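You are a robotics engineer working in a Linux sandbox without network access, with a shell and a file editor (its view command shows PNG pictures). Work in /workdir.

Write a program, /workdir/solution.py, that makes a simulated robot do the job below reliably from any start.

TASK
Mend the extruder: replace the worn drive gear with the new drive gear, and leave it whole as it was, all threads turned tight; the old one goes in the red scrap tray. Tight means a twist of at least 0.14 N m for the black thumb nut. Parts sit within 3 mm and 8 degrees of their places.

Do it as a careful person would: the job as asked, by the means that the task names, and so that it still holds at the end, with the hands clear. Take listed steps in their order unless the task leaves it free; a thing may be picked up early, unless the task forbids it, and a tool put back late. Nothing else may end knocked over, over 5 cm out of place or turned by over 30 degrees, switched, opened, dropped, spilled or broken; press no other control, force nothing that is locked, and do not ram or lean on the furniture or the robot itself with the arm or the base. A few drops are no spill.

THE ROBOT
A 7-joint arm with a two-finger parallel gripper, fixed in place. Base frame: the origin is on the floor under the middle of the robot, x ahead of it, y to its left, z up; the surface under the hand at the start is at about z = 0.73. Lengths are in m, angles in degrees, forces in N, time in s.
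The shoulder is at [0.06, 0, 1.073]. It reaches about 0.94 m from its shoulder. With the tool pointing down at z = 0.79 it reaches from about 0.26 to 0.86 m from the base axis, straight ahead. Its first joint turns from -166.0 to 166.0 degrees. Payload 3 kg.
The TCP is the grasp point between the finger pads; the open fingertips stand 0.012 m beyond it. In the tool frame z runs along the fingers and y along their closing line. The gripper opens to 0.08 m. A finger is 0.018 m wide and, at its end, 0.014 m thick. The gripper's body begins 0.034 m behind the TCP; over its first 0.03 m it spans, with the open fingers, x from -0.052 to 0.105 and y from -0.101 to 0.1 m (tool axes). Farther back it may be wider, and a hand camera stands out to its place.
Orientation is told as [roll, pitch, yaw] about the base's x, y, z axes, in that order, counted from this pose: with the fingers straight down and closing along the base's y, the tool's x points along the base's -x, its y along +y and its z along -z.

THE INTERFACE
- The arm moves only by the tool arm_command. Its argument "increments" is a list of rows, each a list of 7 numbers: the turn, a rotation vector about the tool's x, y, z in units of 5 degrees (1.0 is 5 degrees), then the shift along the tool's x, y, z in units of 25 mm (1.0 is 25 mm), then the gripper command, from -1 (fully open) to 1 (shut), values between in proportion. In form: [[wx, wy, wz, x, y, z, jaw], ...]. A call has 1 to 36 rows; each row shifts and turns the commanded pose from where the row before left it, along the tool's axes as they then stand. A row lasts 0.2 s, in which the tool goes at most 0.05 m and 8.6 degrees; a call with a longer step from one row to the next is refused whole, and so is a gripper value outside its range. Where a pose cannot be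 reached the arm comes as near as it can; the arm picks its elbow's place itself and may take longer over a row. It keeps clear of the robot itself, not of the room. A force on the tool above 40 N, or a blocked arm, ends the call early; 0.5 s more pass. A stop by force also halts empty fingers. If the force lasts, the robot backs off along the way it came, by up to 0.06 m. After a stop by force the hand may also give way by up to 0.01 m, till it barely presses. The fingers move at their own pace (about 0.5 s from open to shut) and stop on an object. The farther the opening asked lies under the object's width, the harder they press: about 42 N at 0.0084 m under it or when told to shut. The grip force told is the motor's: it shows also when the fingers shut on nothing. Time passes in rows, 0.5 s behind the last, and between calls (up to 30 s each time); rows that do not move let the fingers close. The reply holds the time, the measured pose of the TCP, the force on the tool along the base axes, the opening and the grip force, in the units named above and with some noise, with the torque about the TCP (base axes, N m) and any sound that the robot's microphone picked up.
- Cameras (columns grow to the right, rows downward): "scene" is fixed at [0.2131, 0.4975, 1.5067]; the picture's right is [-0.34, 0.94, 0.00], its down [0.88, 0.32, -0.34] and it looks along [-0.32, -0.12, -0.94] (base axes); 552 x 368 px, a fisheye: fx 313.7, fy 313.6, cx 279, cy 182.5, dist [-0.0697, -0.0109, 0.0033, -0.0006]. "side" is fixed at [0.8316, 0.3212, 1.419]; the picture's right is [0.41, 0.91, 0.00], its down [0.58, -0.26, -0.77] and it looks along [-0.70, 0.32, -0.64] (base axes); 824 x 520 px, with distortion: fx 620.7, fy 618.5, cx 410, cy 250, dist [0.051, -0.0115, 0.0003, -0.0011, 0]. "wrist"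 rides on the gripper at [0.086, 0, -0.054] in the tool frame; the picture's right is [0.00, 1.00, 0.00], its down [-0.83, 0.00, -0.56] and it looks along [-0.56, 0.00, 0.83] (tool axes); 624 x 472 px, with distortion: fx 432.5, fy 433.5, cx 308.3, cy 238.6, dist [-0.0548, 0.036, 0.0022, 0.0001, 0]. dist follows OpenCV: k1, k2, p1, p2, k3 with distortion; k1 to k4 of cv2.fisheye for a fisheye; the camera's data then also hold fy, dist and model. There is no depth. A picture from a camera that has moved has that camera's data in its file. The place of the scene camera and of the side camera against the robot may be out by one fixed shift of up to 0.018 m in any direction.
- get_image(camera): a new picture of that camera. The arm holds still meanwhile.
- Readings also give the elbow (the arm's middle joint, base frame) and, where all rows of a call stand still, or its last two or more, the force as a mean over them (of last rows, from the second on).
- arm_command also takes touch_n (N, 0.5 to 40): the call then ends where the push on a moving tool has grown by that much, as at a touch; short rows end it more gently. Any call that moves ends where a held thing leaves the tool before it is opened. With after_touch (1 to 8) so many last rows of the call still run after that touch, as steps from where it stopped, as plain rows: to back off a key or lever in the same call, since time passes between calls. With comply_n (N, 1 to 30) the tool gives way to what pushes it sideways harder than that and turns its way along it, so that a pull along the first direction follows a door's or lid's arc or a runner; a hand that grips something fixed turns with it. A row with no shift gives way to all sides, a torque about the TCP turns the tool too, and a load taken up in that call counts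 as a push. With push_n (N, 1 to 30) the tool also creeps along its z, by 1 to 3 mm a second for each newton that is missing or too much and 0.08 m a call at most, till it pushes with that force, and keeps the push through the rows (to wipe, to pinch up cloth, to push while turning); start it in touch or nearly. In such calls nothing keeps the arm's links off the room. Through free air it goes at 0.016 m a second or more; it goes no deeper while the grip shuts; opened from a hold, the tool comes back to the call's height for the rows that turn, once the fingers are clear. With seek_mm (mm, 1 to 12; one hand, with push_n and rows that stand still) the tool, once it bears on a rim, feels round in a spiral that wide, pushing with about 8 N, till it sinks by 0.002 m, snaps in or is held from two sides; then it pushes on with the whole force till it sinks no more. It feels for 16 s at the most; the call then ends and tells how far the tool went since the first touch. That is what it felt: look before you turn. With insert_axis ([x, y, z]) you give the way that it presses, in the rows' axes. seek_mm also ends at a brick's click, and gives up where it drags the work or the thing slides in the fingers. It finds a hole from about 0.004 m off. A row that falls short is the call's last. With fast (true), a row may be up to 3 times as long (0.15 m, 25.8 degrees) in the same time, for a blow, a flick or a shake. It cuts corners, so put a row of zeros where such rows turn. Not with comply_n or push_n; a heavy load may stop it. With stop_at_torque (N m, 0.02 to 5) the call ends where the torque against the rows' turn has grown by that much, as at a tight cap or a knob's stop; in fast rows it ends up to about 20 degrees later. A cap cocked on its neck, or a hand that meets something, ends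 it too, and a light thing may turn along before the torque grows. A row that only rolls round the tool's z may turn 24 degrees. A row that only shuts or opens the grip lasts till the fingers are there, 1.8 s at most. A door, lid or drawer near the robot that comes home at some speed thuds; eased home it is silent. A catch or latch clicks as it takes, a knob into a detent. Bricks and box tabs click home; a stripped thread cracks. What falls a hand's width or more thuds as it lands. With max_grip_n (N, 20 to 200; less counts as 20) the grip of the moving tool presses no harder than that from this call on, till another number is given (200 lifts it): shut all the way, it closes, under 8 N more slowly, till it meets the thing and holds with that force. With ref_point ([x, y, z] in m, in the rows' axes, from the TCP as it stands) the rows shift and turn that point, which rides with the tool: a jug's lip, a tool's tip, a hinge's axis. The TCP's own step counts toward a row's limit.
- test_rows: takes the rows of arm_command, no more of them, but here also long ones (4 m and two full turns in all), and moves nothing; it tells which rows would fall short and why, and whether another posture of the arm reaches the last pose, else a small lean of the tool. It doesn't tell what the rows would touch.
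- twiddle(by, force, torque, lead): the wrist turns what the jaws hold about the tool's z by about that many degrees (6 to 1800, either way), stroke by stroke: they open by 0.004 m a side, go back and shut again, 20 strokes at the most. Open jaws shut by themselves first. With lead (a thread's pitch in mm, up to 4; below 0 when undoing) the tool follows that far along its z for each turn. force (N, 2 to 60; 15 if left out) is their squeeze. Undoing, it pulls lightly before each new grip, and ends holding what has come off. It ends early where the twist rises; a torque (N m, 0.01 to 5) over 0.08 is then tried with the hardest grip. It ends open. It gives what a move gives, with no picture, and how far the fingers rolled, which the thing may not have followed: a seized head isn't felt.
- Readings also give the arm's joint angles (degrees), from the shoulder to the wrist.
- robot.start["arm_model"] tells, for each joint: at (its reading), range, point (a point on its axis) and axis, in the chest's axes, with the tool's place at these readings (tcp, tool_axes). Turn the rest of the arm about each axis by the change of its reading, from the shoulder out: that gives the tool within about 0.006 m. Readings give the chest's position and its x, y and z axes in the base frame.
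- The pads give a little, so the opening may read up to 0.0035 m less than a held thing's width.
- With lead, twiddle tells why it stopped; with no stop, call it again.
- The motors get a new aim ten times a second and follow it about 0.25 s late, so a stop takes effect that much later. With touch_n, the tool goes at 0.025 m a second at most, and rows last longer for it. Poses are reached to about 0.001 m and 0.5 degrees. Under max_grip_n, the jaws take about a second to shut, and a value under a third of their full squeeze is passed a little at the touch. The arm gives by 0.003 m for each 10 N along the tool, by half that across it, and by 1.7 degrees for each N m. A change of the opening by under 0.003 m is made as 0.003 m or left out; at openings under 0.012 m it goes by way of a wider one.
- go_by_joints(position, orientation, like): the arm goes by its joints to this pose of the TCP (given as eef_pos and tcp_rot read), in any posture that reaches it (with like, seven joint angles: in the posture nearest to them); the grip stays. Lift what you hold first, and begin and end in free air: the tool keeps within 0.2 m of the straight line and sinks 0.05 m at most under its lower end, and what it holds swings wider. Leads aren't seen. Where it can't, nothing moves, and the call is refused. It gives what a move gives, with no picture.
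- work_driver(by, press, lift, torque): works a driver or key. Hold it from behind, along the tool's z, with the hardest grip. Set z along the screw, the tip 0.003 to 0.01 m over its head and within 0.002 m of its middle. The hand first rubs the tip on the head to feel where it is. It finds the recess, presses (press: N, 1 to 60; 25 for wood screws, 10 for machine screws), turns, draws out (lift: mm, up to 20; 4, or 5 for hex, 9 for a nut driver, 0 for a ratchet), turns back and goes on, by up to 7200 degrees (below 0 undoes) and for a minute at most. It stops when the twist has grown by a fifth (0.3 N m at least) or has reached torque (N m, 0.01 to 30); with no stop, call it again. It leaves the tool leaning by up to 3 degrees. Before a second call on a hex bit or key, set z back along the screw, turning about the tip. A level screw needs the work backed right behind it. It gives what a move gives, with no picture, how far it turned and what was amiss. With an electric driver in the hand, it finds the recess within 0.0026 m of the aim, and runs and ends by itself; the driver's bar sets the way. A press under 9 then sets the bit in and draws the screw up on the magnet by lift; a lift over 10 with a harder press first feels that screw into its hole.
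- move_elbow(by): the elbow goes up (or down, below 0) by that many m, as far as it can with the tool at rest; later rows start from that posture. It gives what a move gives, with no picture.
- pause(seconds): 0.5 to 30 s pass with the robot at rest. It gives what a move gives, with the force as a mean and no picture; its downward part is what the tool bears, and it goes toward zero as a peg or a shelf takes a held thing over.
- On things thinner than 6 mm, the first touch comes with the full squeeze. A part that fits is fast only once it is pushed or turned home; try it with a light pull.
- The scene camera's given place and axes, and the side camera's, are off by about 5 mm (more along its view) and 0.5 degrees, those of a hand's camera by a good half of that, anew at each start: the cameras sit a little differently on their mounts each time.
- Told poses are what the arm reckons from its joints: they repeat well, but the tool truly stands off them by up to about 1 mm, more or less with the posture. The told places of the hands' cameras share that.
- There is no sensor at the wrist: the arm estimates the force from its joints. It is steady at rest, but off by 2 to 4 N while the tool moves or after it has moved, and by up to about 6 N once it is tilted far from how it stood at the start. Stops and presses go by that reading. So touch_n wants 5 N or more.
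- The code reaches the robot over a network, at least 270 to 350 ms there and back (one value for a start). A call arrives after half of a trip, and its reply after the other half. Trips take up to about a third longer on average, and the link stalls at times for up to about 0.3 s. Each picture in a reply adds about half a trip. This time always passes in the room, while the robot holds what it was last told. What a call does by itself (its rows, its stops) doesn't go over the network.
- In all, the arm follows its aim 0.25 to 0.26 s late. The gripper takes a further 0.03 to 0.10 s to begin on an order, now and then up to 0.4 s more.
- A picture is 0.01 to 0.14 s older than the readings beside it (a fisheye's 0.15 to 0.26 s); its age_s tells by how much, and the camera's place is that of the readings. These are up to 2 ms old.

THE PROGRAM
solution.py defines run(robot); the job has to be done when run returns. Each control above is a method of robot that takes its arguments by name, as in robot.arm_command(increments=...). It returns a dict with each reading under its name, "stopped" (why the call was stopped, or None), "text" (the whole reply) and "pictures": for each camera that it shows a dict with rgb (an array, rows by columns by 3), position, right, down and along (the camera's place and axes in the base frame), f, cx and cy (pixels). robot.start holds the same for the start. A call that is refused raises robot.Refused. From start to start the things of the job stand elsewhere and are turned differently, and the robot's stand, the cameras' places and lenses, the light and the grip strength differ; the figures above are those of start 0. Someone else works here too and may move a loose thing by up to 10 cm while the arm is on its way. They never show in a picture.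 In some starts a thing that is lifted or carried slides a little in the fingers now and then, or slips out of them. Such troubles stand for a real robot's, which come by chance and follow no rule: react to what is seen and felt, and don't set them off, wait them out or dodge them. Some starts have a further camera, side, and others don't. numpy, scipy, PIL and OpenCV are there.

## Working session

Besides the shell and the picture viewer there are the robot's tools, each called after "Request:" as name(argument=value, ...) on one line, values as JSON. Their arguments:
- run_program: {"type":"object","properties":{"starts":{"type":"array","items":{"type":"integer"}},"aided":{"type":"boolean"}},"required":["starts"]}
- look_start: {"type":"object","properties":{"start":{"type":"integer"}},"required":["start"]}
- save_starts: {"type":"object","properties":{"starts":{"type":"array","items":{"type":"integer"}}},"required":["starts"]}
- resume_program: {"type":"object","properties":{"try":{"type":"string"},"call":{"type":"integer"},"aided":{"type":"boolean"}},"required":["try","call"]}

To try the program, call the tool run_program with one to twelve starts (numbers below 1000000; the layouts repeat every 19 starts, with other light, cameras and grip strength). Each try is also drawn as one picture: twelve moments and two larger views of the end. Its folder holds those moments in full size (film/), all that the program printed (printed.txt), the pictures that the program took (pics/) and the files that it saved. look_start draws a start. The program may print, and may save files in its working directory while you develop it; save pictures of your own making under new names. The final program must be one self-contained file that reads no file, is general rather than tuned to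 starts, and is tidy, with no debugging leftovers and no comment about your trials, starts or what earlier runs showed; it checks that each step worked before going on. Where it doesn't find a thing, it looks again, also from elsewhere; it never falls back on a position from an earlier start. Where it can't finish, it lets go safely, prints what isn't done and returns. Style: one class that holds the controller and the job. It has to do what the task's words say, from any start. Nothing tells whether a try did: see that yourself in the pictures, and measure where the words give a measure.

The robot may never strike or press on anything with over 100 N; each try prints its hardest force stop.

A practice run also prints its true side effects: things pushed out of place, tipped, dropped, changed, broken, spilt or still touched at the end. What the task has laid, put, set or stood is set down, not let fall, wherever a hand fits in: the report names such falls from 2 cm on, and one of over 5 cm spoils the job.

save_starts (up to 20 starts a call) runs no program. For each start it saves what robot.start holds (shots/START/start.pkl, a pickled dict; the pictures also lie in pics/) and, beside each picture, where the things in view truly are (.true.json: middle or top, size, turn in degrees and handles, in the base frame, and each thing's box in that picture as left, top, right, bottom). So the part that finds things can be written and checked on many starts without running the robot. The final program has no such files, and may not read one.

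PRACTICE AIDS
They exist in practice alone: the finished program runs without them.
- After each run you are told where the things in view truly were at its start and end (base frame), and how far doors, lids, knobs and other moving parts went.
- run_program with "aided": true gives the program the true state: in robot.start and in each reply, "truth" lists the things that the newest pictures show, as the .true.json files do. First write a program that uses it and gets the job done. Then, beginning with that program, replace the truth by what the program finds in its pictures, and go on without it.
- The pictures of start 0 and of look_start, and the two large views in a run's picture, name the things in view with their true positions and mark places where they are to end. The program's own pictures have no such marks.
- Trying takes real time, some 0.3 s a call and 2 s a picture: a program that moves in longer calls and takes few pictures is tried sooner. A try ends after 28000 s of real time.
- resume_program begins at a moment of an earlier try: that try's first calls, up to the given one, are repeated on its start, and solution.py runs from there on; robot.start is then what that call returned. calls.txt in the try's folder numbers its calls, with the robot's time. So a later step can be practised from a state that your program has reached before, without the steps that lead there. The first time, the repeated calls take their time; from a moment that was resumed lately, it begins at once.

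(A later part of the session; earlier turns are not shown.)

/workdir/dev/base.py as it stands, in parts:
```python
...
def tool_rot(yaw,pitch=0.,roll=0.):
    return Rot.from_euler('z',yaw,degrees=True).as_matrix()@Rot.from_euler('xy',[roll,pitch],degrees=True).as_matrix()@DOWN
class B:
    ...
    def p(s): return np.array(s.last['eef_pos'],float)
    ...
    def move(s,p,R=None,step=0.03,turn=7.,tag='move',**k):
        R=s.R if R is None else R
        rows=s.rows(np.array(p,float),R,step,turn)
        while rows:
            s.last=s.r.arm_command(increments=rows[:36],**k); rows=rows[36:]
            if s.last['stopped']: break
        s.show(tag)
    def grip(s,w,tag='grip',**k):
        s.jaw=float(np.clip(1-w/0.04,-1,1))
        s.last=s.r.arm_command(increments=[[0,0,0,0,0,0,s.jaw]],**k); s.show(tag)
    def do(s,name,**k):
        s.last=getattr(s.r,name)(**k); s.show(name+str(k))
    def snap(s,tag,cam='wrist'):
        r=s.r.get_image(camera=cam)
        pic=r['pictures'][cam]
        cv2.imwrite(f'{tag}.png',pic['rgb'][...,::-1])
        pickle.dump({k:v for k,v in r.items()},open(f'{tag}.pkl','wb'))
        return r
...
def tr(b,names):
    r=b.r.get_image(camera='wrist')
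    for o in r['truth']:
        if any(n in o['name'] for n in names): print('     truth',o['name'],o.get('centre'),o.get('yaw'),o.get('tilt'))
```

```bash
cd /workdir; head -60 runs/007_start0/printed.txt
```

```text
move t 596.6 [0.1879, 0.5867, 0.8604] [0.1, 0.0, 79.0] F [-0.2, -0.6, -0.4] T [0.21, -0.08, 0.14] w 0.0342 0.1 j7 8.8 
move t 598.0 [0.1886, 0.5865, 0.78] [0.1, -0.1, 79.0] F [0.1, -1.2, 0.4] T [0.1, 0.12, 0.1] w 0.0342 0.0 j7 11.9 
move t 600.3 [0.1866, 0.5855, 0.7482] [0.2, -0.1, 79.0] F [0.4, -0.6, -0.6] T [0.15, 0.22, 0.13] w 0.0342 0.1 j7 13.0 
grip t 601.6 [0.1867, 0.5855, 0.7484] [0.2, -0.1, 79.0] F [0.5, -0.4, -0.4] T [0.13, 0.23, 0.14] w 0.0132 41.9 j7 13.0 
      ['mean force: [0.48, -0.43, -0.55]']
move t 604.0 [0.1878, 0.586, 0.8597] [-0.1, 0.1, 79.0] F [0.8, -0.6, -1.8] T [0.18, 0.19, 0.05] w 0.0132 42.4 j7 9.2 
     truth new drive gear [0.188, 0.587, 0.851] -101.0 1
move t 606.5 [0.2844, 0.6901, 0.8602] [-0.1, 0.1, 79.0] F [-1.3, -1.4, -0.8] T [0.25, -0.16, -0.06] w 0.0132 41.7 j7 1.1 
move t 608.2 [0.2829, 0.6897, 0.8449] [0.0, -0.1, 79.1] F [-1.2, -2.4, 0.1] T [0.36, -0.07, 0.18] w 0.0132 41.9 j7 1.3 
     truth new drive gear [0.283, 0.691, 0.836] -101.0 0
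move t 612.1 [0.2833, 0.6892, 0.835] [0.1, -0.3, 79.0] F [-1.9, -0.9, 1.8] T [0.06, 0.01, 0.09] w 0.0132 42.0 j7 1.4 stopped in row 9: the force on the tool changed by as much as was aske
     truth new drive gear [0.283, 0.69, 0.826] -101.0 0
push t 616.2 [0.2838, 0.6894, 0.8345] [0.1, -0.3, 79.0] F [-3.1, -5.5, 12.2] T [-0.05, 0.01, 0.09] w 0.0132 41.6 j7 1.4 
      ['mean force: [-2.94, -5.17, 11.02]']
     truth new drive gear [0.284, 0.69, 0.826] -101.0 2
grip t 618.5 [0.2839, 0.6895, 0.834] [0.1, -0.3, 79.0] F [-1.1, -0.3, 0.3] T [0.02, 0.03, 0.08] w 0.0241 0.1 j7 1.3 
      ['mean force: [-1.06, -0.32, 0.37]']
move t 620.0 [0.2829, 0.6896, 0.8536] [-0.1, 0.2, 79.0] F [0.0, -1.7, -0.8] T [0.37, 0.21, -0.18] w 0.0241 0.0 j7 1.3 
     truth new drive gear [0.283, 0.69, 0.786] -92.0 0
move t 624.6 [0.2748, 0.4888, 0.8601] [-0.4, 0.0, 168.9] F [0.2, 0.0, 0.7] T [0.07, 0.19, 0.06] w 0.0462 0.2 j7 -85.3 
move t 626.1 [0.2751, 0.489, 0.7801] [0.3, 0.0, 169.0] F [-0.5, -1.8, 0.2] T [0.3, 0.01, -0.02] w 0.0462 0.0 j7 -78.0 
move t 628.6 [0.2749, 0.4886, 0.7433] [0.2, 0.0, 169.0] F [-0.3, -2.3, 0.9] T [0.33, 0.08, 0.01] w 0.0462 0.1 j7 -75.1 
grip t 630.0 [0.2746, 0.4885, 0.7434] [0.0, -0.1, 169.0] F [-0.4, -1.7, 0.3] T [0.27, 0.03, -0.04] w 0.0254 41.8 j7 -75.1 
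      ['mean force: [-0.14, -1.99, 0.7]']
move t 632.3 [0.2755, 0.4885, 0.86] [0.0, -0.1, 169.0] F [0.7, -2.5, -0.8] T [0.39, 0.25, 0.11] w 0.0254 42.3 j7 -85.2 
     truth extruder cover [0.276, 0.489, 0.851] -11.0 0
move t 635.2 [0.2846, 0.6898, 0.8605] [0.1, 0.2, 169.0] F [-0.8, -1.8, -0.3] T [0.21, -0.06, -0.06] w 0.0254 42.0 j7 -81.5 
move t 637.2 [0.2826, 0.6908, 0.8397] [0.0, 0.2, 169.0] F [0.5, -2.8, -0.1] T [0.38, 0.18, 0.12] w 0.0254 42.2 j7 -81.0 
     truth extruder cover [0.283, 0.691, 0.83] -11.0 0
move t 642.9 [0.2838, 0.6896, 0.8102] [-0.3, -0.1, 169.0] F [-1.9, -3.0, 1.2] T [0.29, 0.01, 0.01] w 0.0254 42.0 j7 -80.8 stopped in row 17: the force on the tool changed by as much as was ask
     truth extruder cover [0.284, 0.69, 0.802] -11.0 0
grip t 645.4 [0.2848, 0.6902, 0.8102] [-0.3, -0.1, 169.0] F [-2.2, -1.8, -0.7] T [0.22, -0.07, -0.05] w 0.0376 0.0 j7 -80.9 
      ['mean force: [-2.01, -2.15, -0.38]']
move t 647.3 [0.2834, 0.6899, 0.8602] [0.2, -0.2, 168.9] F [-1.0, -2.2, -1.0] T [0.34, -0.05, 0.0] w 0.0376 0.1 j7 -81.7 
     truth extruder cover [0.284, 0.69, 0.801] -11.0 0
move t 650.1 [0.2946, 0.5359, 0.8602] [-0.2, -0.1, 168.9] F [-0.5, -2.4, -0.9] T [0.04, 0.05, -0.05] w 0.0405 0.2 j7 -83.9 
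move t 651.6 [0.2941, 0.5366, 0.7799] [0.0, -0.1, 168.9] F [-0.4, -1.1, -0.5] T [-0.01, -0.01, -0.02] w 0.0405 0.1 j7 -79.0 
move t 654.0 [0.2941, 0.5349, 0.7433] [0.3, 0.1, 169.3] F [-1.4, -1.7, 0.7] T [0.28, -0.13, 0.08] w 0.0405 0.0 j7 -77.3 
grip t 655.3 [0.2941, 0.5348, 0.7434] [0.3, 0.1, 169.3] F [-1.5, -1.6, 0.7] T [0.25, -0.13, 0.06] w 0.0187 41.9 j7 -77.3 
      ['mean force: [-1.37, -1.66, 0.68]']
move t 657.5 [0.2931, 0.5363, 0.8611] [0.1, 0.2, 169.2] F [-1.4, -2.0, -2.4] T [0.28, 0.06, -0.03] w 0.0187 41.6 j7 -83.7 
     truth black thumb nut [0.246, 0.545, 0.737] -102.0 0
     truth black thumb nut [0.293, 0.537, 0.854] -84.0 0
move t 660.0 [0.3227, 0.6823, 0.86] [-0.3, 0.1, 168.7] F [0.0, -1.4, 0.3] T [0.25, 0.0, -0.14] w 0.0187 41.9 j7 -84.5 
move t 661.9 [0.3221, 0.6823, 0.84] [0.0, -0.4, 169.2] F [-1.0, -1.5, 0.3] T [0.21, -0.05, 0.2] w 0.0187 42.5 j7 -85.0 
     truth black thumb nut [0.246, 0.545, 0.737] -102.0 0
     truth black thumb nut [0.322, 0.682, 0.833] -84.0 1
move t 665.9 [0.3222, 0.6819, 0.8241] [0.0, -0.3, 169.2] F [-1.6, -2.2, 1.2] T [0.27, -0.07, 0.0] w 0.0187 41.8 j7 -84.8 stopped in row 10: the force on the tool changed by as much as was ask
     truth black thumb nut [0.246, 0.545, 0.737] -102.0 0
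     truth black thumb nut [0.322, 0.682, 0.818] -84.0 0
twiddle{'by': 1800, 'force': 20, 'lead': 0.8, 'torque': 0.2} t 727.5 [0.3224, 0.6816, 0.8212] [0.2, 0.6, -42.3] F [-0.9, -1.1, -0.2] T [0.33, -0.09, -0.09] w 0.0302 0.0 j7 108.9 
      ['mean force: [-0.99, -1.1, -0.13]', 'fingers rolled: 1110.0', 'strokes: 7']
     truth black thumb nut [0.322, 0.682, 0.815] -117.0 0
twiddle{'by': 1800, 'force': 20, 'lead': 0.8, 'torque': 0.2} t 797.6 [0.322, 0.6818, 0.8186] [0.6, 0.4, -42.4] F [0.3, -2.0, -0.5] T [0.35, 0.19, -0.04] w 0.0304 0.0 j7 109.2 
      ['mean force: [0.35, -1.97, -0.46]', 'fingers rolled: 1080.0', 'strokes: 7']
     truth black thumb nut [0.322, 0.682, 0.813] -86.0 0
twiddle{'by': 1800, 'force': 20, 'lead': 0.8, 'torque': 0.2} t 821.7 [0.3219, 0.6819, 0.8186] [-0.2, -0.4, 146.2] F [0.9, -1.1, -0.1] T [0.19, 0.19, -0.05] w 0.0313 0.1 j7 -62.6 the twist at the wrist rose to the torque asked for
      ['mean force: [0.92, -1.16, -0.02]', 'fingers rolled: 42.0', 'strokes: 2', 'stopped: the twist at the wrist rose to the torque asked for']
     truth black thumb nut [0.322, 0.682, 0.813] -87.0 0
time: 821.7
```

```bash
cd /workdir; ls runs; tail -58 runs/007_start0/calls.txt | tr '\n' ';'; cat > dev/e6.py <<'E'
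def run(robot):
    b=B(robot)
    def yawof():
        r=robot.get_image(camera='wrist')
        return [(o['centre'],o['yaw']) for o in r['truth'] if 'nut' in o['name'] and o['centre'][2]>0.8]
    def turn(d,n=1,**k):
        b.last=robot.arm_command(increments=[[0,0,d/5/n,0,0,0,1.]]*n+([] if k else [[0,0,0,0,0,0,1.]]),**k)
        l=b.last; print('turn',d,k,'yaw',l['tcp_rot'][2],'Tz',l['wrist_torque'][2],'F',l['ft_force'],l['grip_force'],l['stopped'],[x for x in l['text'].split('\n') if 'heard' in x],yawof())
    b.grip(0)
    print('undo slowly')
    for i in range(10): turn(-0.5)
    for i in range(5): turn(-3)
    print('tighten slowly')
    for i in range(3): turn(3)
    for i in range(22): turn(1)
    for i in range(6): turn(5)
E
cat dev/base.py dev/e6.py > solution.py
```

```text
002_start0
003_start0
004_start0
005_start0
006_start0
007_start0
171 594.2 s get_image;172 596.6 s arm_command;173 598.0 s arm_command;174 600.3 s arm_command;175 601.6 s arm_command;176 602.0 s get_image;177 604.0 s arm_command;178 604.4 s get_image;179 606.5 s arm_command;180 608.2 s arm_command;181 608.6 s get_image;182 609.2 s get_image;183 612.1 s arm_command;184 612.6 s get_image;185 613.2 s get_image;186 616.2 s arm_command;187 616.6 s get_image;188 618.5 s arm_command;189 620.0 s arm_command;190 620.4 s get_image;191 620.9 s get_image;192 624.6 s arm_command;193 626.1 s arm_command;194 628.6 s arm_command;195 630.0 s arm_command;196 630.4 s get_image;197 632.3 s arm_command;198 632.6 s get_image;199 635.2 s arm_command;200 637.2 s arm_command;201 637.6 s get_image;202 638.3 s get_image;203 642.9 s arm_command;204 643.2 s get_image;205 643.9 s get_image;206 645.4 s arm_command;207 647.3 s arm_command;208 647.7 s get_image;209 650.1 s arm_command;210 651.6 s arm_command;211 654.0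 s arm_command;212 655.3 s arm_command;213 655.7 s get_image;214 657.5 s arm_command;215 657.9 s get_image;216 660.0 s arm_command;217 661.9 s arm_command;218 662.3 s get_image;219 662.9 s get_image;220 665.9 s arm_command;221 666.3 s get_image;222 666.9 s get_image;223 727.5 s twiddle;224 728.0 s get_image;225 797.6 s twiddle;226 798.0 s get_image;227 821.7 s twiddle;228 822.1 s get_image;
```

Request:
resume_program(try="007_start0", call=228, aided=true)

```text
start 0: the program ran to its end; ended at 912 s after 93 calls; force stops 0; side effects: ext cover is still touched; ext nut1 is still touched; picture: runs/008_start0/film.png
truly, at the start (base frame, m): new drive gear middle [0.188, 0.586, 0.739], turned -101.0 degrees; extruder cover middle [0.284, 0.69, 0.801], turned -11.0 degrees; black thumb nut middle [0.245, 0.697, 0.813], turned -11.0 degrees; black thumb nut middle [0.322, 0.682, 0.813], turned -11.0 degrees; feed knob middle [0.284, 0.69, 0.817], turned -11.0 degrees; worn drive gear middle [0.284, 0.69, 0.786], turned -11.0 degrees; red scrap tray top [0.474, 0.673, 0.734], turned -11.0 degrees
truly, at the end (base frame, m): new drive gear middle [0.283, 0.69, 0.786], turned -92.0 degrees; extruder cover middle [0.283, 0.69, 0.801], turned -12.0 degrees; black thumb nut middle [0.246, 0.545, 0.737], turned -102.0 degrees; black thumb nut middle [0.322, 0.682, 0.813], turned -94.0 degrees; feed knob middle [0.344, 0.578, 0.739], turned -11.0 degrees; worn drive gear middle [0.474, 0.673, 0.743], turned -11.0 degrees; red scrap tray top [0.474, 0.673, 0.734], turned -11.0 degrees; red scrap tray middle [0.474, 0.673, 0.742], turned -11.0 degrees; extruder leaflet middle [0.265, 0.937, 0.863], turned -9.0 degrees; blue fuse middle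 [-0.083, 0.714, 0.749], turned -11.0 degrees; grey relay middle [-0.099, 0.766, 0.753], turned -11.0 degrees; fuse holder middle [-0.098, 0.77, 0.738], turned -11.0 degrees; green terminal plug middle [-0.088, 0.819, 0.748], turned -11.0 degrees
, 0.9] 42.2 None [] [([0.322, 0.682, 0.813], -82.0)]
turn 1 {} yaw 154.5 Tz 0.12 F [1.6, 0.3, -1.1] 42.1 None [] [([0.322, 0.682, 0.813], -82.0)]
turn 1 {} yaw 153.6 Tz 0.16 F [-0.4, -1.1, -1.1] 41.4 None [] [([0.322, 0.682, 0.813], -83.0)]
turn 1 {} yaw 152.7 Tz 0.12 F [0.5, -0.1, -1.2] 41.8 None [] [([0.322, 0.682, 0.813], -84.0)]
turn 1 {} yaw 151.8 Tz 0.15 F [-0.8, -1.7, 0.1] 41.6 None [] [([0.322, 0.682, 0.813], -84.0)]
turn 1 {} yaw 150.6 Tz 0.17 F [-0.4, 0.0, -0.7] 41.6 None [] [([0.322, 0.682, 0.813], -85.0)]
turn 1 {} yaw 149.7 Tz 0.15 F [-1.8, -2.3, -0.9] 42.3 None [] [([0.322, 0.682, 0.813], -86.0)]
turn 1 {} yaw 148.8 Tz 0.16 F [-2.0, -0.8, -1.1] 41.5 None [] [([0.322, 0.682, 0.813], -86.0)]
turn 1 {} yaw 147.5 Tz 0.16 F [-0.9, -2.0, -0.7] 42.3 None [] [([0.322, 0.682, 0.813], -87.0)]
turn 1 {} yaw 146.6 Tz 0.26 F [0.0, -2.6, 0.0] 42.6 None [] [([0.322, 0.682, 0.813], -88.0)]
turn 1 {} yaw 145.7 Tz 0.33 F [-0.5, -2.7, -0.4] 42.2 None [] [([0.322, 0.682, 0.813], -88.0)]
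turn 1 {} yaw 144.8 Tz 0.27 F [0.8, -2.9, 0.0] 42.1 None [] [([0.322, 0.682, 0.813], -89.0)]
turn 1 {} yaw 143.4 Tz 0.14 F [0.9, -1.8, -0.4] 41.8 None [] [([0.322, 0.682, 0.813], -90.0)]
turn 1 {} yaw 142.6 Tz 0.24 F [0.4, -2.5, -0.5] 41.8 None [] [([0.322, 0.682, 0.813], -90.0)]
turn 1 {} yaw 141.8 Tz 0.2 F [0.4, -1.7, -1.3] 42.2 None [] [([0.322, 0.682, 0.813], -90.0)]
turn 1 {} yaw 140.7 Tz 0.16 F [0.7, -2.1, -0.9] 42.3 None [] [([0.322, 0.682, 0.813], -91.0)]
turn 1 {} yaw 139.8 Tz 0.19 F [-1.4, -0.2, -1.1] 42.4 None [] [([0.322, 0.682, 0.813], -92.0)]
turn 1 {} yaw 138.8 Tz 0.22 F [-1.0, 1.3, -0.6] 41.8 None [] [([0.322, 0.682, 0.813], -92.0)]
turn 1 {} yaw 137.5 Tz 0.19 F [0.3, -2.9, 1.7] 41.8 None [] [([0.322, 0.682, 0.813], -93.0)]
turn 1 {} yaw 136.6 Tz 0.22 F [-0.9, -4.0, -0.1] 42.0 None [] [([0.322, 0.682, 0.813], -93.0)]
turn 1 {} yaw 135.7 Tz 0.13 F [-0.3, -3.8, -0.1] 41.8 None [] [([0.322, 0.682, 0.813], -93.0)]
turn 5 {} yaw 130.4 Tz 0.13 F [1.4, -7.9, 1.5] 41.9 None [] [([0.322, 0.682, 0.813], -93.0)]
turn 5 {} yaw 125.4 Tz -0.1 F [1.9, -0.8, -1.5] 41.9 None [] [([0.322, 0.682, 0.813], -93.0)]
turn 5 {} yaw 120.5 Tz -0.05 F [2.6, -0.2, 0.8] 41.5 None [] [([0.322, 0.682, 0.813], -93.0)]
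turn 5 {} yaw 115.6 Tz 0.03 F [-0.9, -3.3, -0.1] 42.2 None [] [([0.322, 0.682, 0.813], -94.0)]
turn 5 {} yaw 110.5 Tz 0.01 F [-0.1, -4.0, -1.0] 41.6 None [] [([0.322, 0.682, 0.813], -94.0)]
turn 5 {} yaw 105.5 Tz 0.1 F [1.4, -4.4, -0.2] 41.6 None [] [([0.322, 0.682, 0.813], -94.0)]
```

```bash
cd /workdir; cat $(ls -d runs/* | tail -1)/printed.txt
```

```text
grip t 823.5 [0.3217, 0.6821, 0.8184] [-0.2, -0.4, 146.2] F [0.6, -1.6, 0.3] T [0.33, 0.09, 0.02] w 0.0191 42.1 j7 -62.6 
      ['mean force: [0.95, -1.14, 0.14]']
undo slowly
turn -0.5 {} yaw 146.7 Tz -0.17 F [1.0, 0.4, 0.4] 42.1 None [] [([0.322, 0.682, 0.813], -86.0)]
turn -0.5 {} yaw 147.3 Tz -0.1 F [0.6, 0.4, 0.1] 42.4 None [] [([0.322, 0.682, 0.813], -86.0)]
turn -0.5 {} yaw 147.5 Tz 0.13 F [0.6, -2.2, 1.1] 41.9 None [] [([0.322, 0.682, 0.813], -86.0)]
turn -0.5 {} yaw 147.9 Tz -0.16 F [1.5, 0.7, -0.3] 42.0 None [] [([0.322, 0.682, 0.813], -86.0)]
turn -0.5 {} yaw 148.5 Tz -0.03 F [1.8, -2.3, 1.6] 42.1 None [] [([0.322, 0.682, 0.813], -86.0)]
turn -0.5 {} yaw 149.1 Tz -0.08 F [1.3, -0.2, 0.3] 41.7 None [] [([0.322, 0.682, 0.813], -86.0)]
turn -0.5 {} yaw 149.6 Tz 0.01 F [0.9, -1.9, 0.6] 42.0 None [] [([0.322, 0.682, 0.813], -86.0)]
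turn -0.5 {} yaw 150.1 Tz -0.13 F [1.5, -0.1, 0.5] 41.9 None [] [([0.322, 0.682, 0.813], -86.0)]
turn -0.5 {} yaw 150.6 Tz 0.01 F [0.4, -2.4, 1.1] 42.1 None [] [([0.322, 0.682, 0.813], -86.0)]
turn -0.5 {} yaw 151.2 Tz 0.03 F [0.2, -2.3, 1.0] 42.3 None [] [([0.322, 0.682, 0.813], -86.0)]
turn -3 {} yaw 154.1 Tz 0.0 F [-1.8, -2.5, 0.2] 41.7 None [] [([0.322, 0.682, 0.813], -84.0)]
turn -3 {} yaw 157.0 Tz -0.12 F [0.4, -1.5, 1.1] 41.7 None [] [([0.322, 0.682, 0.813], -82.0)]
turn -3 {} yaw 160.1 Tz -0.02 F [0.1, -2.2, 0.0] 42.2 None [] [([0.322, 0.682, 0.813], -79.0)]
turn -3 {} yaw 163.0 Tz -0.14 F [0.2, 0.4, -0.6] 41.3 None [] [([0.322, 0.682, 0.813], -76.0)]
turn -3 {} yaw 166.1 Tz 0.07 F [0.6, -3.1, 0.2] 42.0 None [] [([0.322, 0.682, 0.813], -73.0)]
tighten slowly
turn 3 {} yaw 163.5 Tz 0.29 F [1.0, -3.4, 0.8] 42.4 None [] [([0.322, 0.682, 0.813], -76.0)]
turn 3 {} yaw 160.6 Tz 0.24 F [-0.2, -4.0, 1.2] 41.9 None [] [([0.322, 0.682, 0.813], -78.0)]
turn 3 {} yaw 157.3 Tz 0.18 F [0.4, -3.1, 0.5] 42.1 None [] [([0.322, 0.682, 0.813], -81.0)]
turn 1 {} yaw 156.4 Tz 0.14 F [1.0, -3.2, 1.6] 42.0 None [] [([0.322, 0.682, 0.813], -82.0)]
turn 1 {} yaw 155.5 Tz 0.08 F [1.0, -1.4, 0.9] 42.2 None [] [([0.322, 0.682, 0.813], -82.0)]
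turn 1 {} yaw 154.5 Tz 0.12 F [1.6, 0.3, -1.1] 42.1 None [] [([0.322, 0.682, 0.813], -82.0)]
turn 1 {} yaw 153.6 Tz 0.16 F [-0.4, -1.1, -1.1] 41.4 None [] [([0.322, 0.682, 0.813], -83.0)]
turn 1 {} yaw 152.7 Tz 0.12 F [0.5, -0.1, -1.2] 41.8 None [] [([0.322, 0.682, 0.813], -84.0)]
turn 1 {} yaw 151.8 Tz 0.15 F [-0.8, -1.7, 0.1] 41.6 None [] [([0.322, 0.682, 0.813], -84.0)]
turn 1 {} yaw 150.6 Tz 0.17 F [-0.4, 0.0, -0.7] 41.6 None [] [([0.322, 0.682, 0.813], -85.0)]
turn 1 {} yaw 149.7 Tz 0.15 F [-1.8, -2.3, -0.9] 42.3 None [] [([0.322, 0.682, 0.813], -86.0)]
turn 1 {} yaw 148.8 Tz 0.16 F [-2.0, -0.8, -1.1] 41.5 None [] [([0.322, 0.682, 0.813], -86.0)]
turn 1 {} yaw 147.5 Tz 0.16 F [-0.9, -2.0, -0.7] 42.3 None [] [([0.322, 0.682, 0.813], -87.0)]
turn 1 {} yaw 146.6 Tz 0.26 F [0.0, -2.6, 0.0] 42.6 None [] [([0.322, 0.682, 0.813], -88.0)]
turn 1 {} yaw 145.7 Tz 0.33 F [-0.5, -2.7, -0.4] 42.2 None [] [([0.322, 0.682, 0.813], -88.0)]
turn 1 {} yaw 144.8 Tz 0.27 F [0.8, -2.9, 0.0] 42.1 None [] [([0.322, 0.682, 0.813], -89.0)]
turn 1 {} yaw 143.4 Tz 0.14 F [0.9, -1.8, -0.4] 41.8 None [] [([0.322, 0.682, 0.813], -90.0)]
turn 1 {} yaw 142.6 Tz 0.24 F [0.4, -2.5, -0.5] 41.8 None [] [([0.322, 0.682, 0.813], -90.0)]
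turn 1 {} yaw 141.8 Tz 0.2 F [0.4, -1.7, -1.3] 42.2 None [] [([0.322, 0.682, 0.813], -90.0)]
turn 1 {} yaw 140.7 Tz 0.16 F [0.7, -2.1, -0.9] 42.3 None [] [([0.322, 0.682, 0.813], -91.0)]
turn 1 {} yaw 139.8 Tz 0.19 F [-1.4, -0.2, -1.1] 42.4 None [] [([0.322, 0.682, 0.813], -92.0)]
turn 1 {} yaw 138.8 Tz 0.22 F [-1.0, 1.3, -0.6] 41.8 None [] [([0.322, 0.682, 0.813], -92.0)]
turn 1 {} yaw 137.5 Tz 0.19 F [0.3, -2.9, 1.7] 41.8 None [] [([0.322, 0.682, 0.813], -93.0)]
turn 1 {} yaw 136.6 Tz 0.22 F [-0.9, -4.0, -0.1] 42.0 None [] [([0.322, 0.682, 0.813], -93.0)]
turn 1 {} yaw 135.7 Tz 0.13 F [-0.3, -3.8, -0.1] 41.8 None [] [([0.322, 0.682, 0.813], -93.0)]
turn 5 {} yaw 130.4 Tz 0.13 F [1.4, -7.9, 1.5] 41.9 None [] [([0.322, 0.682, 0.813], -93.0)]
turn 5 {} yaw 125.4 Tz -0.1 F [1.9, -0.8, -1.5] 41.9 None [] [([0.322, 0.682, 0.813], -93.0)]
turn 5 {} yaw 120.5 Tz -0.05 F [2.6, -0.2, 0.8] 41.5 None [] [([0.322, 0.682, 0.813], -93.0)]
turn 5 {} yaw 115.6 Tz 0.03 F [-0.9, -3.3, -0.1] 42.2 None [] [([0.322, 0.682, 0.813], -94.0)]
turn 5 {} yaw 110.5 Tz 0.01 F [-0.1, -4.0, -1.0] 41.6 None [] [([0.322, 0.682, 0.813], -94.0)]
turn 5 {} yaw 105.5 Tz 0.1 F [1.4, -4.4, -0.2] 41.6 None [] [([0.322, 0.682, 0.813], -94.0)]
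```

```bash
cd /workdir; python3 - <<'E'
s=open('dev/base.py').read()
s=s.replace("    r=b.r.get_image(camera='wrist')\n    for o in r['truth']:","    r=b.last\n    for o in r['truth']:")
open('dev/base.py','w').write(s)
E
cat > dev/e6.py <<'E'
def run(robot):
    b=B(robot)
    def yawof():
        return [o['yaw'] for o in b.last['truth'] if 'nut' in o['name'] and o['centre'][2]>0.8]
    def turn(d,n=1,quiet=False,**k):
        b.last=robot.arm_command(increments=[[0,0,d/5/n,0,0,0,b.jaw]]*n,**k)
        l=b.last
        if not quiet: print('turn',d,n,k,'yaw',l['tcp_rot'][2],'Tz',l['wrist_torque'][2],'F',l['ft_force'],'w',l['gripper_width'],(l['stopped'] or '')[:20],[x for x in l['text'].split('\n') if 'heard' in x],yawof())
    b.jaw=1-0.031/0.04
    b.move(b.p+[0,0,0.002])
    print('free'); 
    for X in (0.05,0.08,0.1,0.14,0.2):
        turn(-36,3,True); turn(36,36,stop_at_torque=X); b.move(b.p,tool_rot(146))
    for X in (0.1,0.14,0.2,0.25,0.3,0.35,0.4,0.5,0.14,0.2,0.25,0.3,0.35):
        b.jaw=1; turn(0,1,True)
        turn(-25,5)
        turn(54,36,stop_at_torque=X)
        b.jaw=1-0.031/0.04; turn(0,1,True); b.move(b.p,tool_rot(146),tag='  back'); print('  nut',yawof())
    for X in (0.14,0.2,0.3,0.5):
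        b.jaw=1; turn(0,1,True)
        turn(-40,5)
        b.do('twiddle',by=200,force=20,lead=0.8,torque=X); print('  nut',yawof())
        b.jaw=1-0.031/0.04;b.move([b.p[0],b.p[1],0.8205],tool_rot(146),tag='  back')
E
cat dev/base.py dev/e6.py > solution.py
```

```text
(no output)
```

Request:
resume_program(try="007_start0", call=228, aided=true)

```text
start 0: the program ran to its end; ended at 1101 s after 97 calls; force stops 0; side effects: none; picture: runs/009_start0/film.png
truly, at the start (base frame, m): new drive gear middle [0.188, 0.586, 0.739], turned -101.0 degrees; extruder cover middle [0.284, 0.69, 0.801], turned -11.0 degrees; black thumb nut middle [0.245, 0.697, 0.813], turned -11.0 degrees; black thumb nut middle [0.322, 0.682, 0.813], turned -11.0 degrees; feed knob middle [0.284, 0.69, 0.817], turned -11.0 degrees; worn drive gear middle [0.284, 0.69, 0.786], turned -11.0 degrees; red scrap tray top [0.474, 0.673, 0.734], turned -11.0 degrees
truly, at the end (base frame, m): extruder cover middle [0.283, 0.69, 0.801], turned -12.0 degrees; black thumb nut middle [0.246, 0.545, 0.737], turned -102.0 degrees; black thumb nut middle [0.322, 0.682, 0.813], turned -80.0 degrees; feed knob middle [0.344, 0.578, 0.739], turned -11.0 degrees; worn drive gear middle [0.474, 0.673, 0.743], turned -11.0 degrees; red scrap tray top [0.474, 0.673, 0.734], turned -11.0 degrees; red scrap tray middle [0.474, 0.673, 0.742], turned -11.0 degrees; extruder leaflet middle [0.265, 0.937, 0.863], turned -9.0 degrees; grey relay middle [-0.099, 0.766, 0.753], turned -11.0 degrees; fuse holder middle [-0.098, 0.77, 0.738], turned -11.0 degrees; green terminal plug middle [-0.088, 0.819, 0.748], turned -11.0 degrees
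 w 0.0189 stopped in row 31: t [] [-84.0]
  back t 1016.8 [0.3216, 0.6825, 0.8201] [0.0, 0.1, 146.5] F [0.8, -2.0, -1.2] T [0.35, 0.09, -0.11] w 0.0309 0.0 j7 -63.8 
  nut [-84.0]
turn -25 5 {} yaw 171.4 Tz -0.01 F [0.1, -0.6, -0.3] w 0.0189  [] [-66.0]
turn 54 36 {'stop_at_torque': 0.35} yaw 140.5 Tz -0.03 F [0.1, -0.9, -0.9] w 0.0189 stopped in row 22: t [] [-92.0]
  back t 1029.5 [0.321, 0.6826, 0.8203] [0.0, 0.0, 146.2] F [1.2, -1.4, 0.9] T [0.27, 0.18, 0.05] w 0.0309 0.0 j7 -63.5 
  nut [-92.0]
turn -40 5 {} yaw -173.5 Tz 0.05 F [-3.2, -7.2, 0.4] w 0.0189  [] [-54.0]
twiddle{'by': 200, 'force': 20, 'lead': 0.8, 'torque': 0.14} t 1044.2 [0.3212, 0.682, 0.8205] [0.1, 0.0, 164.5] F [-0.3, -1.8, -2.9] T [0.24, 0.07, -0.08] w 0.03 0.1 j7 -80.6 the twist at the wrist rose to the torque asked for
      ['mean force: [-0.16, -1.82, -2.76]', 'fingers rolled: 12.0', 'strokes: 2', 'stopped: the twist at the wrist rose to the torque asked for']
  nut [-73.0]
  back t 1045.7 [0.3209, 0.6818, 0.8205] [0.1, -0.1, 146.1] F [-0.6, -1.4, -0.3] T [0.19, 0.05, -0.12] w 0.03 0.1 j7 -63.6 
turn -40 5 {} yaw -173.8 Tz -0.01 F [-0.5, -2.5, -0.9] w 0.0189  [] [-33.0]
twiddle{'by': 200, 'force': 20, 'lead': 0.8, 'torque': 0.2} t 1058.7 [0.3223, 0.6814, 0.8199] [0.1, -0.1, -13.9] F [0.1, -1.3, -1.2] T [0.26, 0.03, -0.07] w 0.0311 0.0 j7 82.1 
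      ['mean force: [-0.12, -0.91, -1.31]', 'fingers rolled: 200.0', 'strokes: 2']
  nut [-80.0]
  back t 1064.2 [0.3221, 0.6816, 0.8199] [0.1, 0.2, 146.2] F [0.4, -1.1, -0.5] T [0.34, 0.02, 0.0] w 0.0311 0.0 j7 -63.4 
turn -40 5 {} yaw -174.0 Tz 0.05 F [0.1, 1.3, -1.6] w 0.0189  [] [-41.0]
twiddle{'by': 200, 'force': 20, 'lead': 0.8, 'torque': 0.3} t 1077.9 [0.3225, 0.6816, 0.82] [0.0, 0.0, -14.3] F [-0.9, -1.4, -1.5] T [0.34, -0.05, 0.07] w 0.0311 0.0 j7 82.7 
      ['mean force: [-1.04, -1.4, -1.42]', 'fingers rolled: 200.0', 'strokes: 2']
  nut [-80.0]
  back t 1083.5 [0.3224, 0.6817, 0.8195] [0.2, 0.1, 146.3] F [-0.1, -0.9, -0.6] T [0.1, -0.02, 0.0] w 0.0311 0.0 j7 -63.5 
turn -40 5 {} yaw -173.8 Tz 0.09 F [-0.2, -2.8, -0.9] w 0.0189  [] [-41.0]
twiddle{'by': 200, 'force': 20, 'lead': 0.8, 'torque': 0.5} t 1095.1 [0.321, 0.6814, 0.8198] [0.1, 0.1, -13.6] F [0.4, -2.1, -1.6] T [0.29, 0.15, -0.07] w 0.0311 0.1 j7 82.3 
      ['mean force: [0.13, -1.39, -1.39]', 'fingers rolled: 200.0', 'strokes: 2']
  nut [-80.0]
  back t 1100.7 [0.3214, 0.6812, 0.8198] [0.1, 0.2, 146.2] F [-0.5, -2.3, -1.2] T [0.37, 0.09, -0.07] w 0.0311 0.0 j7 -63.0
```

```bash
cd /workdir; grep -v -e back -e '^move' $(ls -d runs/* | tail -1)/printed.txt
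```

```text
free
turn 36 36 {'stop_at_torque': 0.05} yaw 146.1 Tz -0.01 F [0.2, -2.7, 0.1] w 0.0313  [] [-87.0]
turn 36 36 {'stop_at_torque': 0.08} yaw 179.7 Tz 0.16 F [0.0, -2.0, 0.5] w 0.0313 stopped in row 3: th [] [-87.0]
turn 36 36 {'stop_at_torque': 0.1} yaw 171.4 Tz 0.09 F [-1.1, -1.0, -0.8] w 0.0313 stopped in row 12: t [] [-87.0]
turn 36 36 {'stop_at_torque': 0.14} yaw 146.0 Tz 0.02 F [-1.1, -1.3, 0.1] w 0.0313  [] [-87.0]
turn 36 36 {'stop_at_torque': 0.2} yaw 146.2 Tz 0.02 F [0.5, -0.1, 0.0] w 0.0313  [] [-87.0]
turn -25 5 {} yaw 171.0 Tz -0.09 F [3.0, 2.1, 0.4] w 0.0189  [] [-67.0]
turn 54 36 {'stop_at_torque': 0.1} yaw 168.1 Tz 0.02 F [1.3, -3.3, 0.6] w 0.0189 stopped in row 3: th [] [-70.0]
  nut [-70.0]
turn -25 5 {} yaw 171.1 Tz -0.08 F [-1.6, -2.7, 1.0] w 0.0189  [] [-45.0]
turn 54 36 {'stop_at_torque': 0.14} yaw 160.8 Tz 0.04 F [0.0, -3.5, 1.2] w 0.0189 stopped in row 9: th [] [-55.0]
  nut [-55.0]
turn -25 5 {} yaw 170.9 Tz -0.06 F [-0.6, -1.4, -0.7] w 0.0187  [] [-30.0]
turn 54 36 {'stop_at_torque': 0.2} yaw 155.1 Tz 0.13 F [-0.5, -2.0, -1.0] w 0.0187 stopped in row 11: t [] [-46.0]
  nut [-46.0]
turn -25 5 {} yaw 171.1 Tz 0.04 F [-0.9, -1.0, -0.8] w 0.0189  [] [-21.0]
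turn 54 36 {'stop_at_torque': 0.25} yaw 117.3 Tz -0.03 F [0.0, -0.7, 0.5] w 0.0189  [] [-75.0]
  nut [-75.0]
turn -25 5 {} yaw 170.6 Tz 0.04 F [-0.4, -0.8, 0.1] w 0.0189  [] [-50.0]
turn 54 36 {'stop_at_torque': 0.3} yaw 126.1 Tz -0.09 F [0.2, -0.8, -1.2] w 0.0189 stopped in row 32: t [] [-84.0]
  nut [-84.0]
turn -25 5 {} yaw 170.9 Tz 0.0 F [-0.1, -2.7, -0.4] w 0.0189  [] [-66.0]
turn 54 36 {'stop_at_torque': 0.35} yaw 151.5 Tz -0.03 F [-0.7, -2.7, 0.4] w 0.0189 stopped in row 14: t [] [-85.0]
  nut [-85.0]
turn -25 5 {} yaw 170.8 Tz 0.07 F [0.0, -1.0, -0.3] w 0.0189  [] [-67.0]
turn 54 36 {'stop_at_torque': 0.4} yaw 117.5 Tz 0.19 F [0.0, -2.2, 0.1] w 0.0189  [] [-93.0]
  nut [-93.0]
turn -25 5 {} yaw 170.9 Tz 0.02 F [-0.1, -2.5, 0.4] w 0.0189  [] [-69.0]
turn 54 36 {'stop_at_torque': 0.5} yaw 117.4 Tz 0.09 F [-0.1, -1.9, 0.2] w 0.0189  [] [-93.0]
  nut [-93.0]
turn -25 5 {} yaw 170.9 Tz -0.05 F [-2.0, -1.7, -1.4] w 0.0189  [] [-69.0]
turn 54 36 {'stop_at_torque': 0.14} yaw 162.3 Tz 0.02 F [0.0, -3.6, 0.0] w 0.0189 stopped in row 7: th [] [-77.0]
  nut [-77.0]
turn -25 5 {} yaw 171.1 Tz 0.07 F [-0.9, -0.8, -0.6] w 0.0189  [] [-52.0]
turn 54 36 {'stop_at_torque': 0.2} yaw 128.4 Tz -0.17 F [-1.7, -0.1, -0.2] w 0.0189 stopped in row 30: t [] [-82.0]
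  nut [-82.0]
turn -25 5 {} yaw 171.0 Tz -0.07 F [0.6, -3.5, -0.3] w 0.0189  [] [-65.0]
turn 54 36 {'stop_at_torque': 0.25} yaw 155.3 Tz -0.07 F [0.0, -3.0, -0.3] w 0.0189 stopped in row 12: t [] [-80.0]
  nut [-80.0]
turn -25 5 {} yaw 170.9 Tz 0.01 F [-1.0, 0.1, 0.0] w 0.0189  [] [-56.0]
turn 54 36 {'stop_at_torque': 0.3} yaw 125.8 Tz 0.03 F [0.3, -1.8, -1.5] w 0.0189 stopped in row 31: t [] [-84.0]
  nut [-84.0]
turn -25 5 {} yaw 171.4 Tz -0.01 F [0.1, -0.6, -0.3] w 0.0189  [] [-66.0]
turn 54 36 {'stop_at_torque': 0.35} yaw 140.5 Tz -0.03 F [0.1, -0.9, -0.9] w 0.0189 stopped in row 22: t [] [-92.0]
  nut [-92.0]
turn -40 5 {} yaw -173.5 Tz 0.05 F [-3.2, -7.2, 0.4] w 0.0189  [] [-54.0]
twiddle{'by': 200, 'force': 20, 'lead': 0.8, 'torque': 0.14} t 1044.2 [0.3212, 0.682, 0.8205] [0.1, 0.0, 164.5] F [-0.3, -1.8, -2.9] T [0.24, 0.07, -0.08] w 0.03 0.1 j7 -80.6 the twist at the wrist rose to the torque asked for
      ['mean force: [-0.16, -1.82, -2.76]', 'fingers rolled: 12.0', 'strokes: 2', 'stopped: the twist at the wrist rose to the torque asked for']
  nut [-73.0]
turn -40 5 {} yaw -173.8 Tz -0.01 F [-0.5, -2.5, -0.9] w 0.0189  [] [-33.0]
twiddle{'by': 200, 'force': 20, 'lead': 0.8, 'torque': 0.2} t 1058.7 [0.3223, 0.6814, 0.8199] [0.1, -0.1, -13.9] F [0.1, -1.3, -1.2] T [0.26, 0.03, -0.07] w 0.0311 0.0 j7 82.1 
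      ['mean force: [-0.12, -0.91, -1.31]', 'fingers rolled: 200.0', 'strokes: 2']
  nut [-80.0]
turn -40 5 {} yaw -174.0 Tz 0.05 F [0.1, 1.3, -1.6] w 0.0189  [] [-41.0]
twiddle{'by': 200, 'force': 20, 'lead': 0.8, 'torque': 0.3} t 1077.9 [0.3225, 0.6816, 0.82] [0.0, 0.0, -14.3] F [-0.9, -1.4, -1.5] T [0.34, -0.05, 0.07] w 0.0311 0.0 j7 82.7 
      ['mean force: [-1.04, -1.4, -1.42]', 'fingers rolled: 200.0', 'strokes: 2']
  nut [-80.0]
turn -40 5 {} yaw -173.8 Tz 0.09 F [-0.2, -2.8, -0.9] w 0.0189  [] [-41.0]
twiddle{'by': 200, 'force': 20, 'lead': 0.8, 'torque': 0.5} t 1095.1 [0.321, 0.6814, 0.8198] [0.1, 0.1, -13.6] F [0.4, -2.1, -1.6] T [0.29, 0.15, -0.07] w 0.0311 0.1 j7 82.3 
      ['mean force: [0.13, -1.39, -1.39]', 'fingers rolled: 200.0', 'strokes: 2']
  nut [-80.0]
```

```bash
cd /workdir; python3 -c "
import pickle,numpy as np
for s in range(19):
    d=pickle.load(open(f'shots/{s}/start.pkl','rb')); p=d['pictures']['wrist']
    from scipy.spatial.transform import Rotation as Rot
    R=Rot.from_euler('xyz',d['tcp_rot'],degrees=True).as_matrix()@np.diag([-1,1,-1])
    print(s,p['rgb'].shape,p['f'],p['fy'],p['cx'],p['cy'],p['dist'],p['model'],np.round(R.T@(p['position']-d['eef_pos']),4),np.round(R.T@p['along'],3),d['pictures']['scene']['model'],d['pictures']['side']['model'],p['rgb'].mean((0,1)).round())
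"
cat > dev/e7.py <<'E'
def run(robot):
    b=B(robot); b.jaw=1
    C=np.array([0.2837,0.6898,0.801]); ey=-11
    R9=tool_rot(ey+90)
    quiet=lambda tag:None
    show=b.show
    def gear(): return [(o['centre'],o['tilt']) for o in b.last['truth'] if 'new' in o['name']]
    for dx,dy in [(0,0),(0,-0.5),(0,-1),(0,-1.5),(0,-2),(0.5,-1),(-0.5,-1),(1,-1),(-1,-1),(1.5,-1),(-1.5,-1),(0,0.5),(0,1),(0,-2.5),(0,-3)]:
        T=np.array([C[0]+dx/1000,C[1]+dy/1000,0.])
        b.show=quiet
        b.move(T+[0,0,0.845],R9,step=0.005)
        b.move(T+[0,0,0.842],R9,step=0.002)
        b.move(T+[0,0,0.839],R9,step=0.002)
        p0=b.p
        b.move(b.p-[0,0,0.012],b.R,step=0.001,touch_n=6)
        l=b.last
        print('off',dx,dy,'before',np.round((p0-C)[:2]*1000,1),'after',np.round((b.p-C)[:2]*1000,1),'z',b.p[2],'F',l['ft_force'],(l['stopped'] or '')[:20],gear())
        b.move(b.p+[0,0,0.012],b.R,step=0.003)
    b.snap('g_end')
E
cat dev/base.py dev/e7.py > solution.py
```

```text
0 (472, 624, 3) 432.5 433.5 308.3 238.6 [-0.0548  0.036   0.0022  0.0001  0.    ] radial [ 0.0864 -0.0008 -0.0532] [-0.562 -0.     0.827] fisheye radial [130. 119. 112.]
1 (472, 624, 3) 432.5 433.5 308.3 238.6 [-0.0548  0.036   0.0022  0.0001  0.    ] radial [ 0.0867 -0.0004 -0.0531] [-0.563  0.     0.827] fisheye radial [119. 104. 101.]
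2 (472, 624, 3) 432.5 433.5 308.3 238.6 [-0.0548  0.036   0.0022  0.0001  0.    ] radial [ 0.0868 -0.0004 -0.0534] [-0.564 -0.     0.826] fisheye radial [129.  98.  77.]
3 (472, 624, 3) 432.5 433.5 308.3 238.6 [-0.0548  0.036   0.0022  0.0001  0.    ] radial [ 0.0867 -0.0004 -0.0534] [-0.562  0.001  0.827] fisheye radial [148. 115.  91.]
4 (472, 624, 3) 432.5 433.5 308.3 238.6 [-0.0548  0.036   0.0022  0.0001  0.    ] radial [ 0.0866 -0.0007 -0.0535] [-0.564  0.001  0.826] fisheye radial [137. 125. 118.]
5 (472, 624, 3) 432.5 433.5 308.3 238.6 [-0.0548  0.036   0.0022  0.0001  0.    ] radial [ 0.0867 -0.0005 -0.0537] [-0.562 -0.     0.827] fisheye radial [130. 104.  84.]
6 (472, 624, 3) 432.5 433.5 308.3 238.6 [-0.0548  0.036   0.0022  0.0001  0.    ] radial [ 0.0865 -0.0005 -0.0536] [-0.564  0.001  0.826] fisheye radial [125.  99.  87.]
7 (472, 624, 3) 432.5 433.5 308.3 238.6 [-0.0548  0.036   0.0022  0.0001  0.    ] radial [ 0.0867 -0.0007 -0.0534] [-0.561 -0.     0.828] fisheye radial [110.  95.  83.]
8 (472, 624, 3) 432.5 433.5 308.3 238.6 [-0.0548  0.036   0.0022  0.0001  0.    ] radial [ 0.0866 -0.0006 -0.0535] [-0.563 -0.     0.827] fisheye radial [130. 113. 100.]
9 (472, 624, 3) 432.5 433.5 308.3 238.6 [-0.0548  0.036   0.0022  0.0001  0.    ] radial [ 0.0864 -0.0005 -0.0537] [-0.562 -0.     0.827] fisheye radial [143. 134. 131.]
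10 (472, 624, 3) 432.5 433.5 308.3 238.6 [-0.0548  0.036   0.0022  0.0001  0.    ] radial [ 0.0866 -0.0006 -0.0533] [-0.563 -0.001  0.826] fisheye radial [141. 129. 127.]
11 (472, 624, 3) 432.5 433.5 308.3 238.6 [-0.0548  0.036   0.0022  0.0001  0.    ] radial [ 0.0866 -0.0005 -0.0536] [-0.563  0.     0.826] fisheye radial [130. 129. 135.]
12 (472, 624, 3) 432.5 433.5 308.3 238.6 [-0.0548  0.036   0.0022  0.0001  0.    ] radial [ 0.0868 -0.0004 -0.0538] [-0.562  0.     0.827] fisheye radial [124. 110. 102.]
13 (472, 624, 3) 432.5 433.5 308.3 238.6 [-0.0548  0.036   0.0022  0.0001  0.    ] radial [ 0.0866 -0.0004 -0.0532] [-0.561  0.001  0.828] fisheye radial [129. 111. 102.]
14 (472, 624, 3) 432.5 433.5 308.3 238.6 [-0.0548  0.036   0.0022  0.0001  0.    ] radial [ 0.0868 -0.0005 -0.0535] [-0.563  0.002  0.826] fisheye radial [126. 102.  87.]
15 (472, 624, 3) 432.5 433.5 308.3 238.6 [-0.0548  0.036   0.0022  0.0001  0.    ] radial [ 0.0866 -0.0004 -0.0538] [-0.563  0.     0.826] fisheye radial [134. 136. 146.]
16 (472, 624, 3) 432.5 433.5 308.3 238.6 [-0.0548  0.036   0.0022  0.0001  0.    ] radial [ 0.0869 -0.0005 -0.0532] [-0.564 -0.     0.826] fisheye radial [133. 123. 115.]
17 (472, 624, 3) 432.5 433.5 308.3 238.6 [-0.0548  0.036   0.0022  0.0001  0.    ] radial [ 0.0868 -0.0003 -0.0536] [-0.562 -0.     0.827] fisheye radial [137. 117. 106.]
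18 (472, 624, 3) 432.5 433.5 308.3 238.6 [-0.0548  0.036   0.0022  0.0001  0.    ] radial [ 0.0869 -0.0003 -0.0536] [-0.563  0.     0.827] fisheye radial [152. 136. 127.]
```

Request:
resume_program(try="007_start0", call=182, aided=true)

```text
start 0: the program ran to its end; ended at 742 s after 76 calls; force stops 0; side effects: ext gear is still touched; picture: runs/010_start0/film.png
truly, at the start (base frame, m): new drive gear middle [0.188, 0.586, 0.739], turned -101.0 degrees; extruder cover middle [0.284, 0.69, 0.801], turned -11.0 degrees; black thumb nut middle [0.245, 0.697, 0.813], turned -11.0 degrees; black thumb nut middle [0.322, 0.682, 0.813], turned -11.0 degrees; feed knob middle [0.284, 0.69, 0.817], turned -11.0 degrees; worn drive gear middle [0.284, 0.69, 0.786], turned -11.0 degrees; red scrap tray top [0.474, 0.673, 0.734], turned -11.0 degrees
truly, at the end (base frame, m): new drive gear middle [0.284, 0.688, 0.83], turned -101.0 degrees; extruder cover middle [0.275, 0.489, 0.734], turned -11.0 degrees; black thumb nut middle [0.246, 0.545, 0.737], turned -102.0 degrees; black thumb nut middle [0.294, 0.536, 0.737], turned -84.0 degrees; feed knob middle [0.344, 0.578, 0.739], turned -11.0 degrees; worn drive gear middle [0.474, 0.673, 0.743], turned -11.0 degrees; red scrap tray top [0.474, 0.673, 0.734], turned -11.0 degrees; red scrap tray middle [0.474, 0.673, 0.742], turned -11.0 degrees; extruder leaflet middle [0.265, 0.937, 0.863], turned -9.0 degrees; blue fuse middle [-0.083, 0.714, 0.749], turned -11.0 degrees; grey relay middle [-0.099, 0.766, 0.753], turned -11.0 degrees; fuse holder middle [-0.098, 0.77, 0.738], turned -11.0 degrees; green terminal plug middle [-0.088, 0.819, 0.748], turned -11.0 degrees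; red fuse middle [-0.134, 0.724, 0.749], turned -11.0 degrees
off 0 0 before [0.1 0.1] after [ 0.  -0.1] z 0.8353 F [-0.5, -2.0, 1.5] stopped in row 9: th [([0.284, 0.691, 0.826], 0)]
off 0 -0.5 before [ 0.1 -0.5] after [ 0.2 -0.3] z 0.8348 F [-1.3, -0.1, 0.0] stopped in row 9: th [([0.284, 0.69, 0.826], 1)]
off 0 -1 before [-0.3 -1.1] after [-0.6 -1.3] z 0.8268 F [-0.5, -1.5, 0.4]  [([0.283, 0.69, 0.818], 1)]
off 0 -1.5 before [ 0.3 -1.5] after [-0.1 -1.3] z 0.8274 F [-0.2, -2.1, -0.3]  [([0.284, 0.689, 0.819], 1)]
off 0 -2 before [ 0.3 -2.1] after [-0.2 -1.6] z 0.8275 F [-1.0, 0.6, 1.1]  [([0.284, 0.689, 0.819], 0)]
off 0.5 -1 before [ 1.4 -0.1] after [ 1.1 -0.7] z 0.8352 F [0.2, -0.7, 0.8] stopped in row 9: th [([0.285, 0.69, 0.827], 0)]
off -0.5 -1 before [-1.4 -0.6] after [-0.5 -0.6] z 0.8348 F [-0.6, -0.9, 0.8] stopped in row 10: t [([0.283, 0.69, 0.826], 0)]
off 1 -1 before [ 0.7 -0.6] after [ 0.7 -0.6] z 0.835 F [-2.5, -2.6, -0.3] stopped in row 9: th [([0.285, 0.69, 0.826], 0)]
off -1 -1 before [-1.2 -0.6] after [-0.6 -0.8] z 0.8346 F [0.0, -0.9, 2.4] stopped in row 9: th [([0.283, 0.69, 0.826], 0)]
off 1.5 -1 before [ 0.9 -1.1] after [ 0.7 -1.1] z 0.8348 F [-0.8, -2.0, 0.1] stopped in row 9: th [([0.284, 0.69, 0.826], 0)]
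off -1.5 -1 before [-2.5 -1.4] after [-1.3 -0.9] z 0.8352 F [-0.3, -1.2, 0.0] stopped in row 9: th [([0.283, 0.69, 0.827], 0)]
off 0 0.5 before [ 0.1 -0.3] after [ 0.3 -0.5] z 0.835 F [1.3, -3.2, -0.5] stopped in row 10: t [([0.284, 0.69, 0.826], 0)]
off 0 1 before [0.2 1. ] after [0.1 1. ] z 0.8359 F [-0.2, -0.7, -0.2] stopped in row 8: th [([0.284, 0.692, 0.827], 0)]
off 0 -2.5 before [-0.6 -2.5] after [ 0.  -1.5] z 0.8285 F [0.0, 2.6, 3.0]  [([0.284, 0.689, 0.82], 0)]
off 0 -3 before [ 0.1 -2.6] after [-0.2 -1.8] z 0.8282 F [-1.0, 2.0, 1.6]  [([0.284, 0.689, 0.819], 1)]
```

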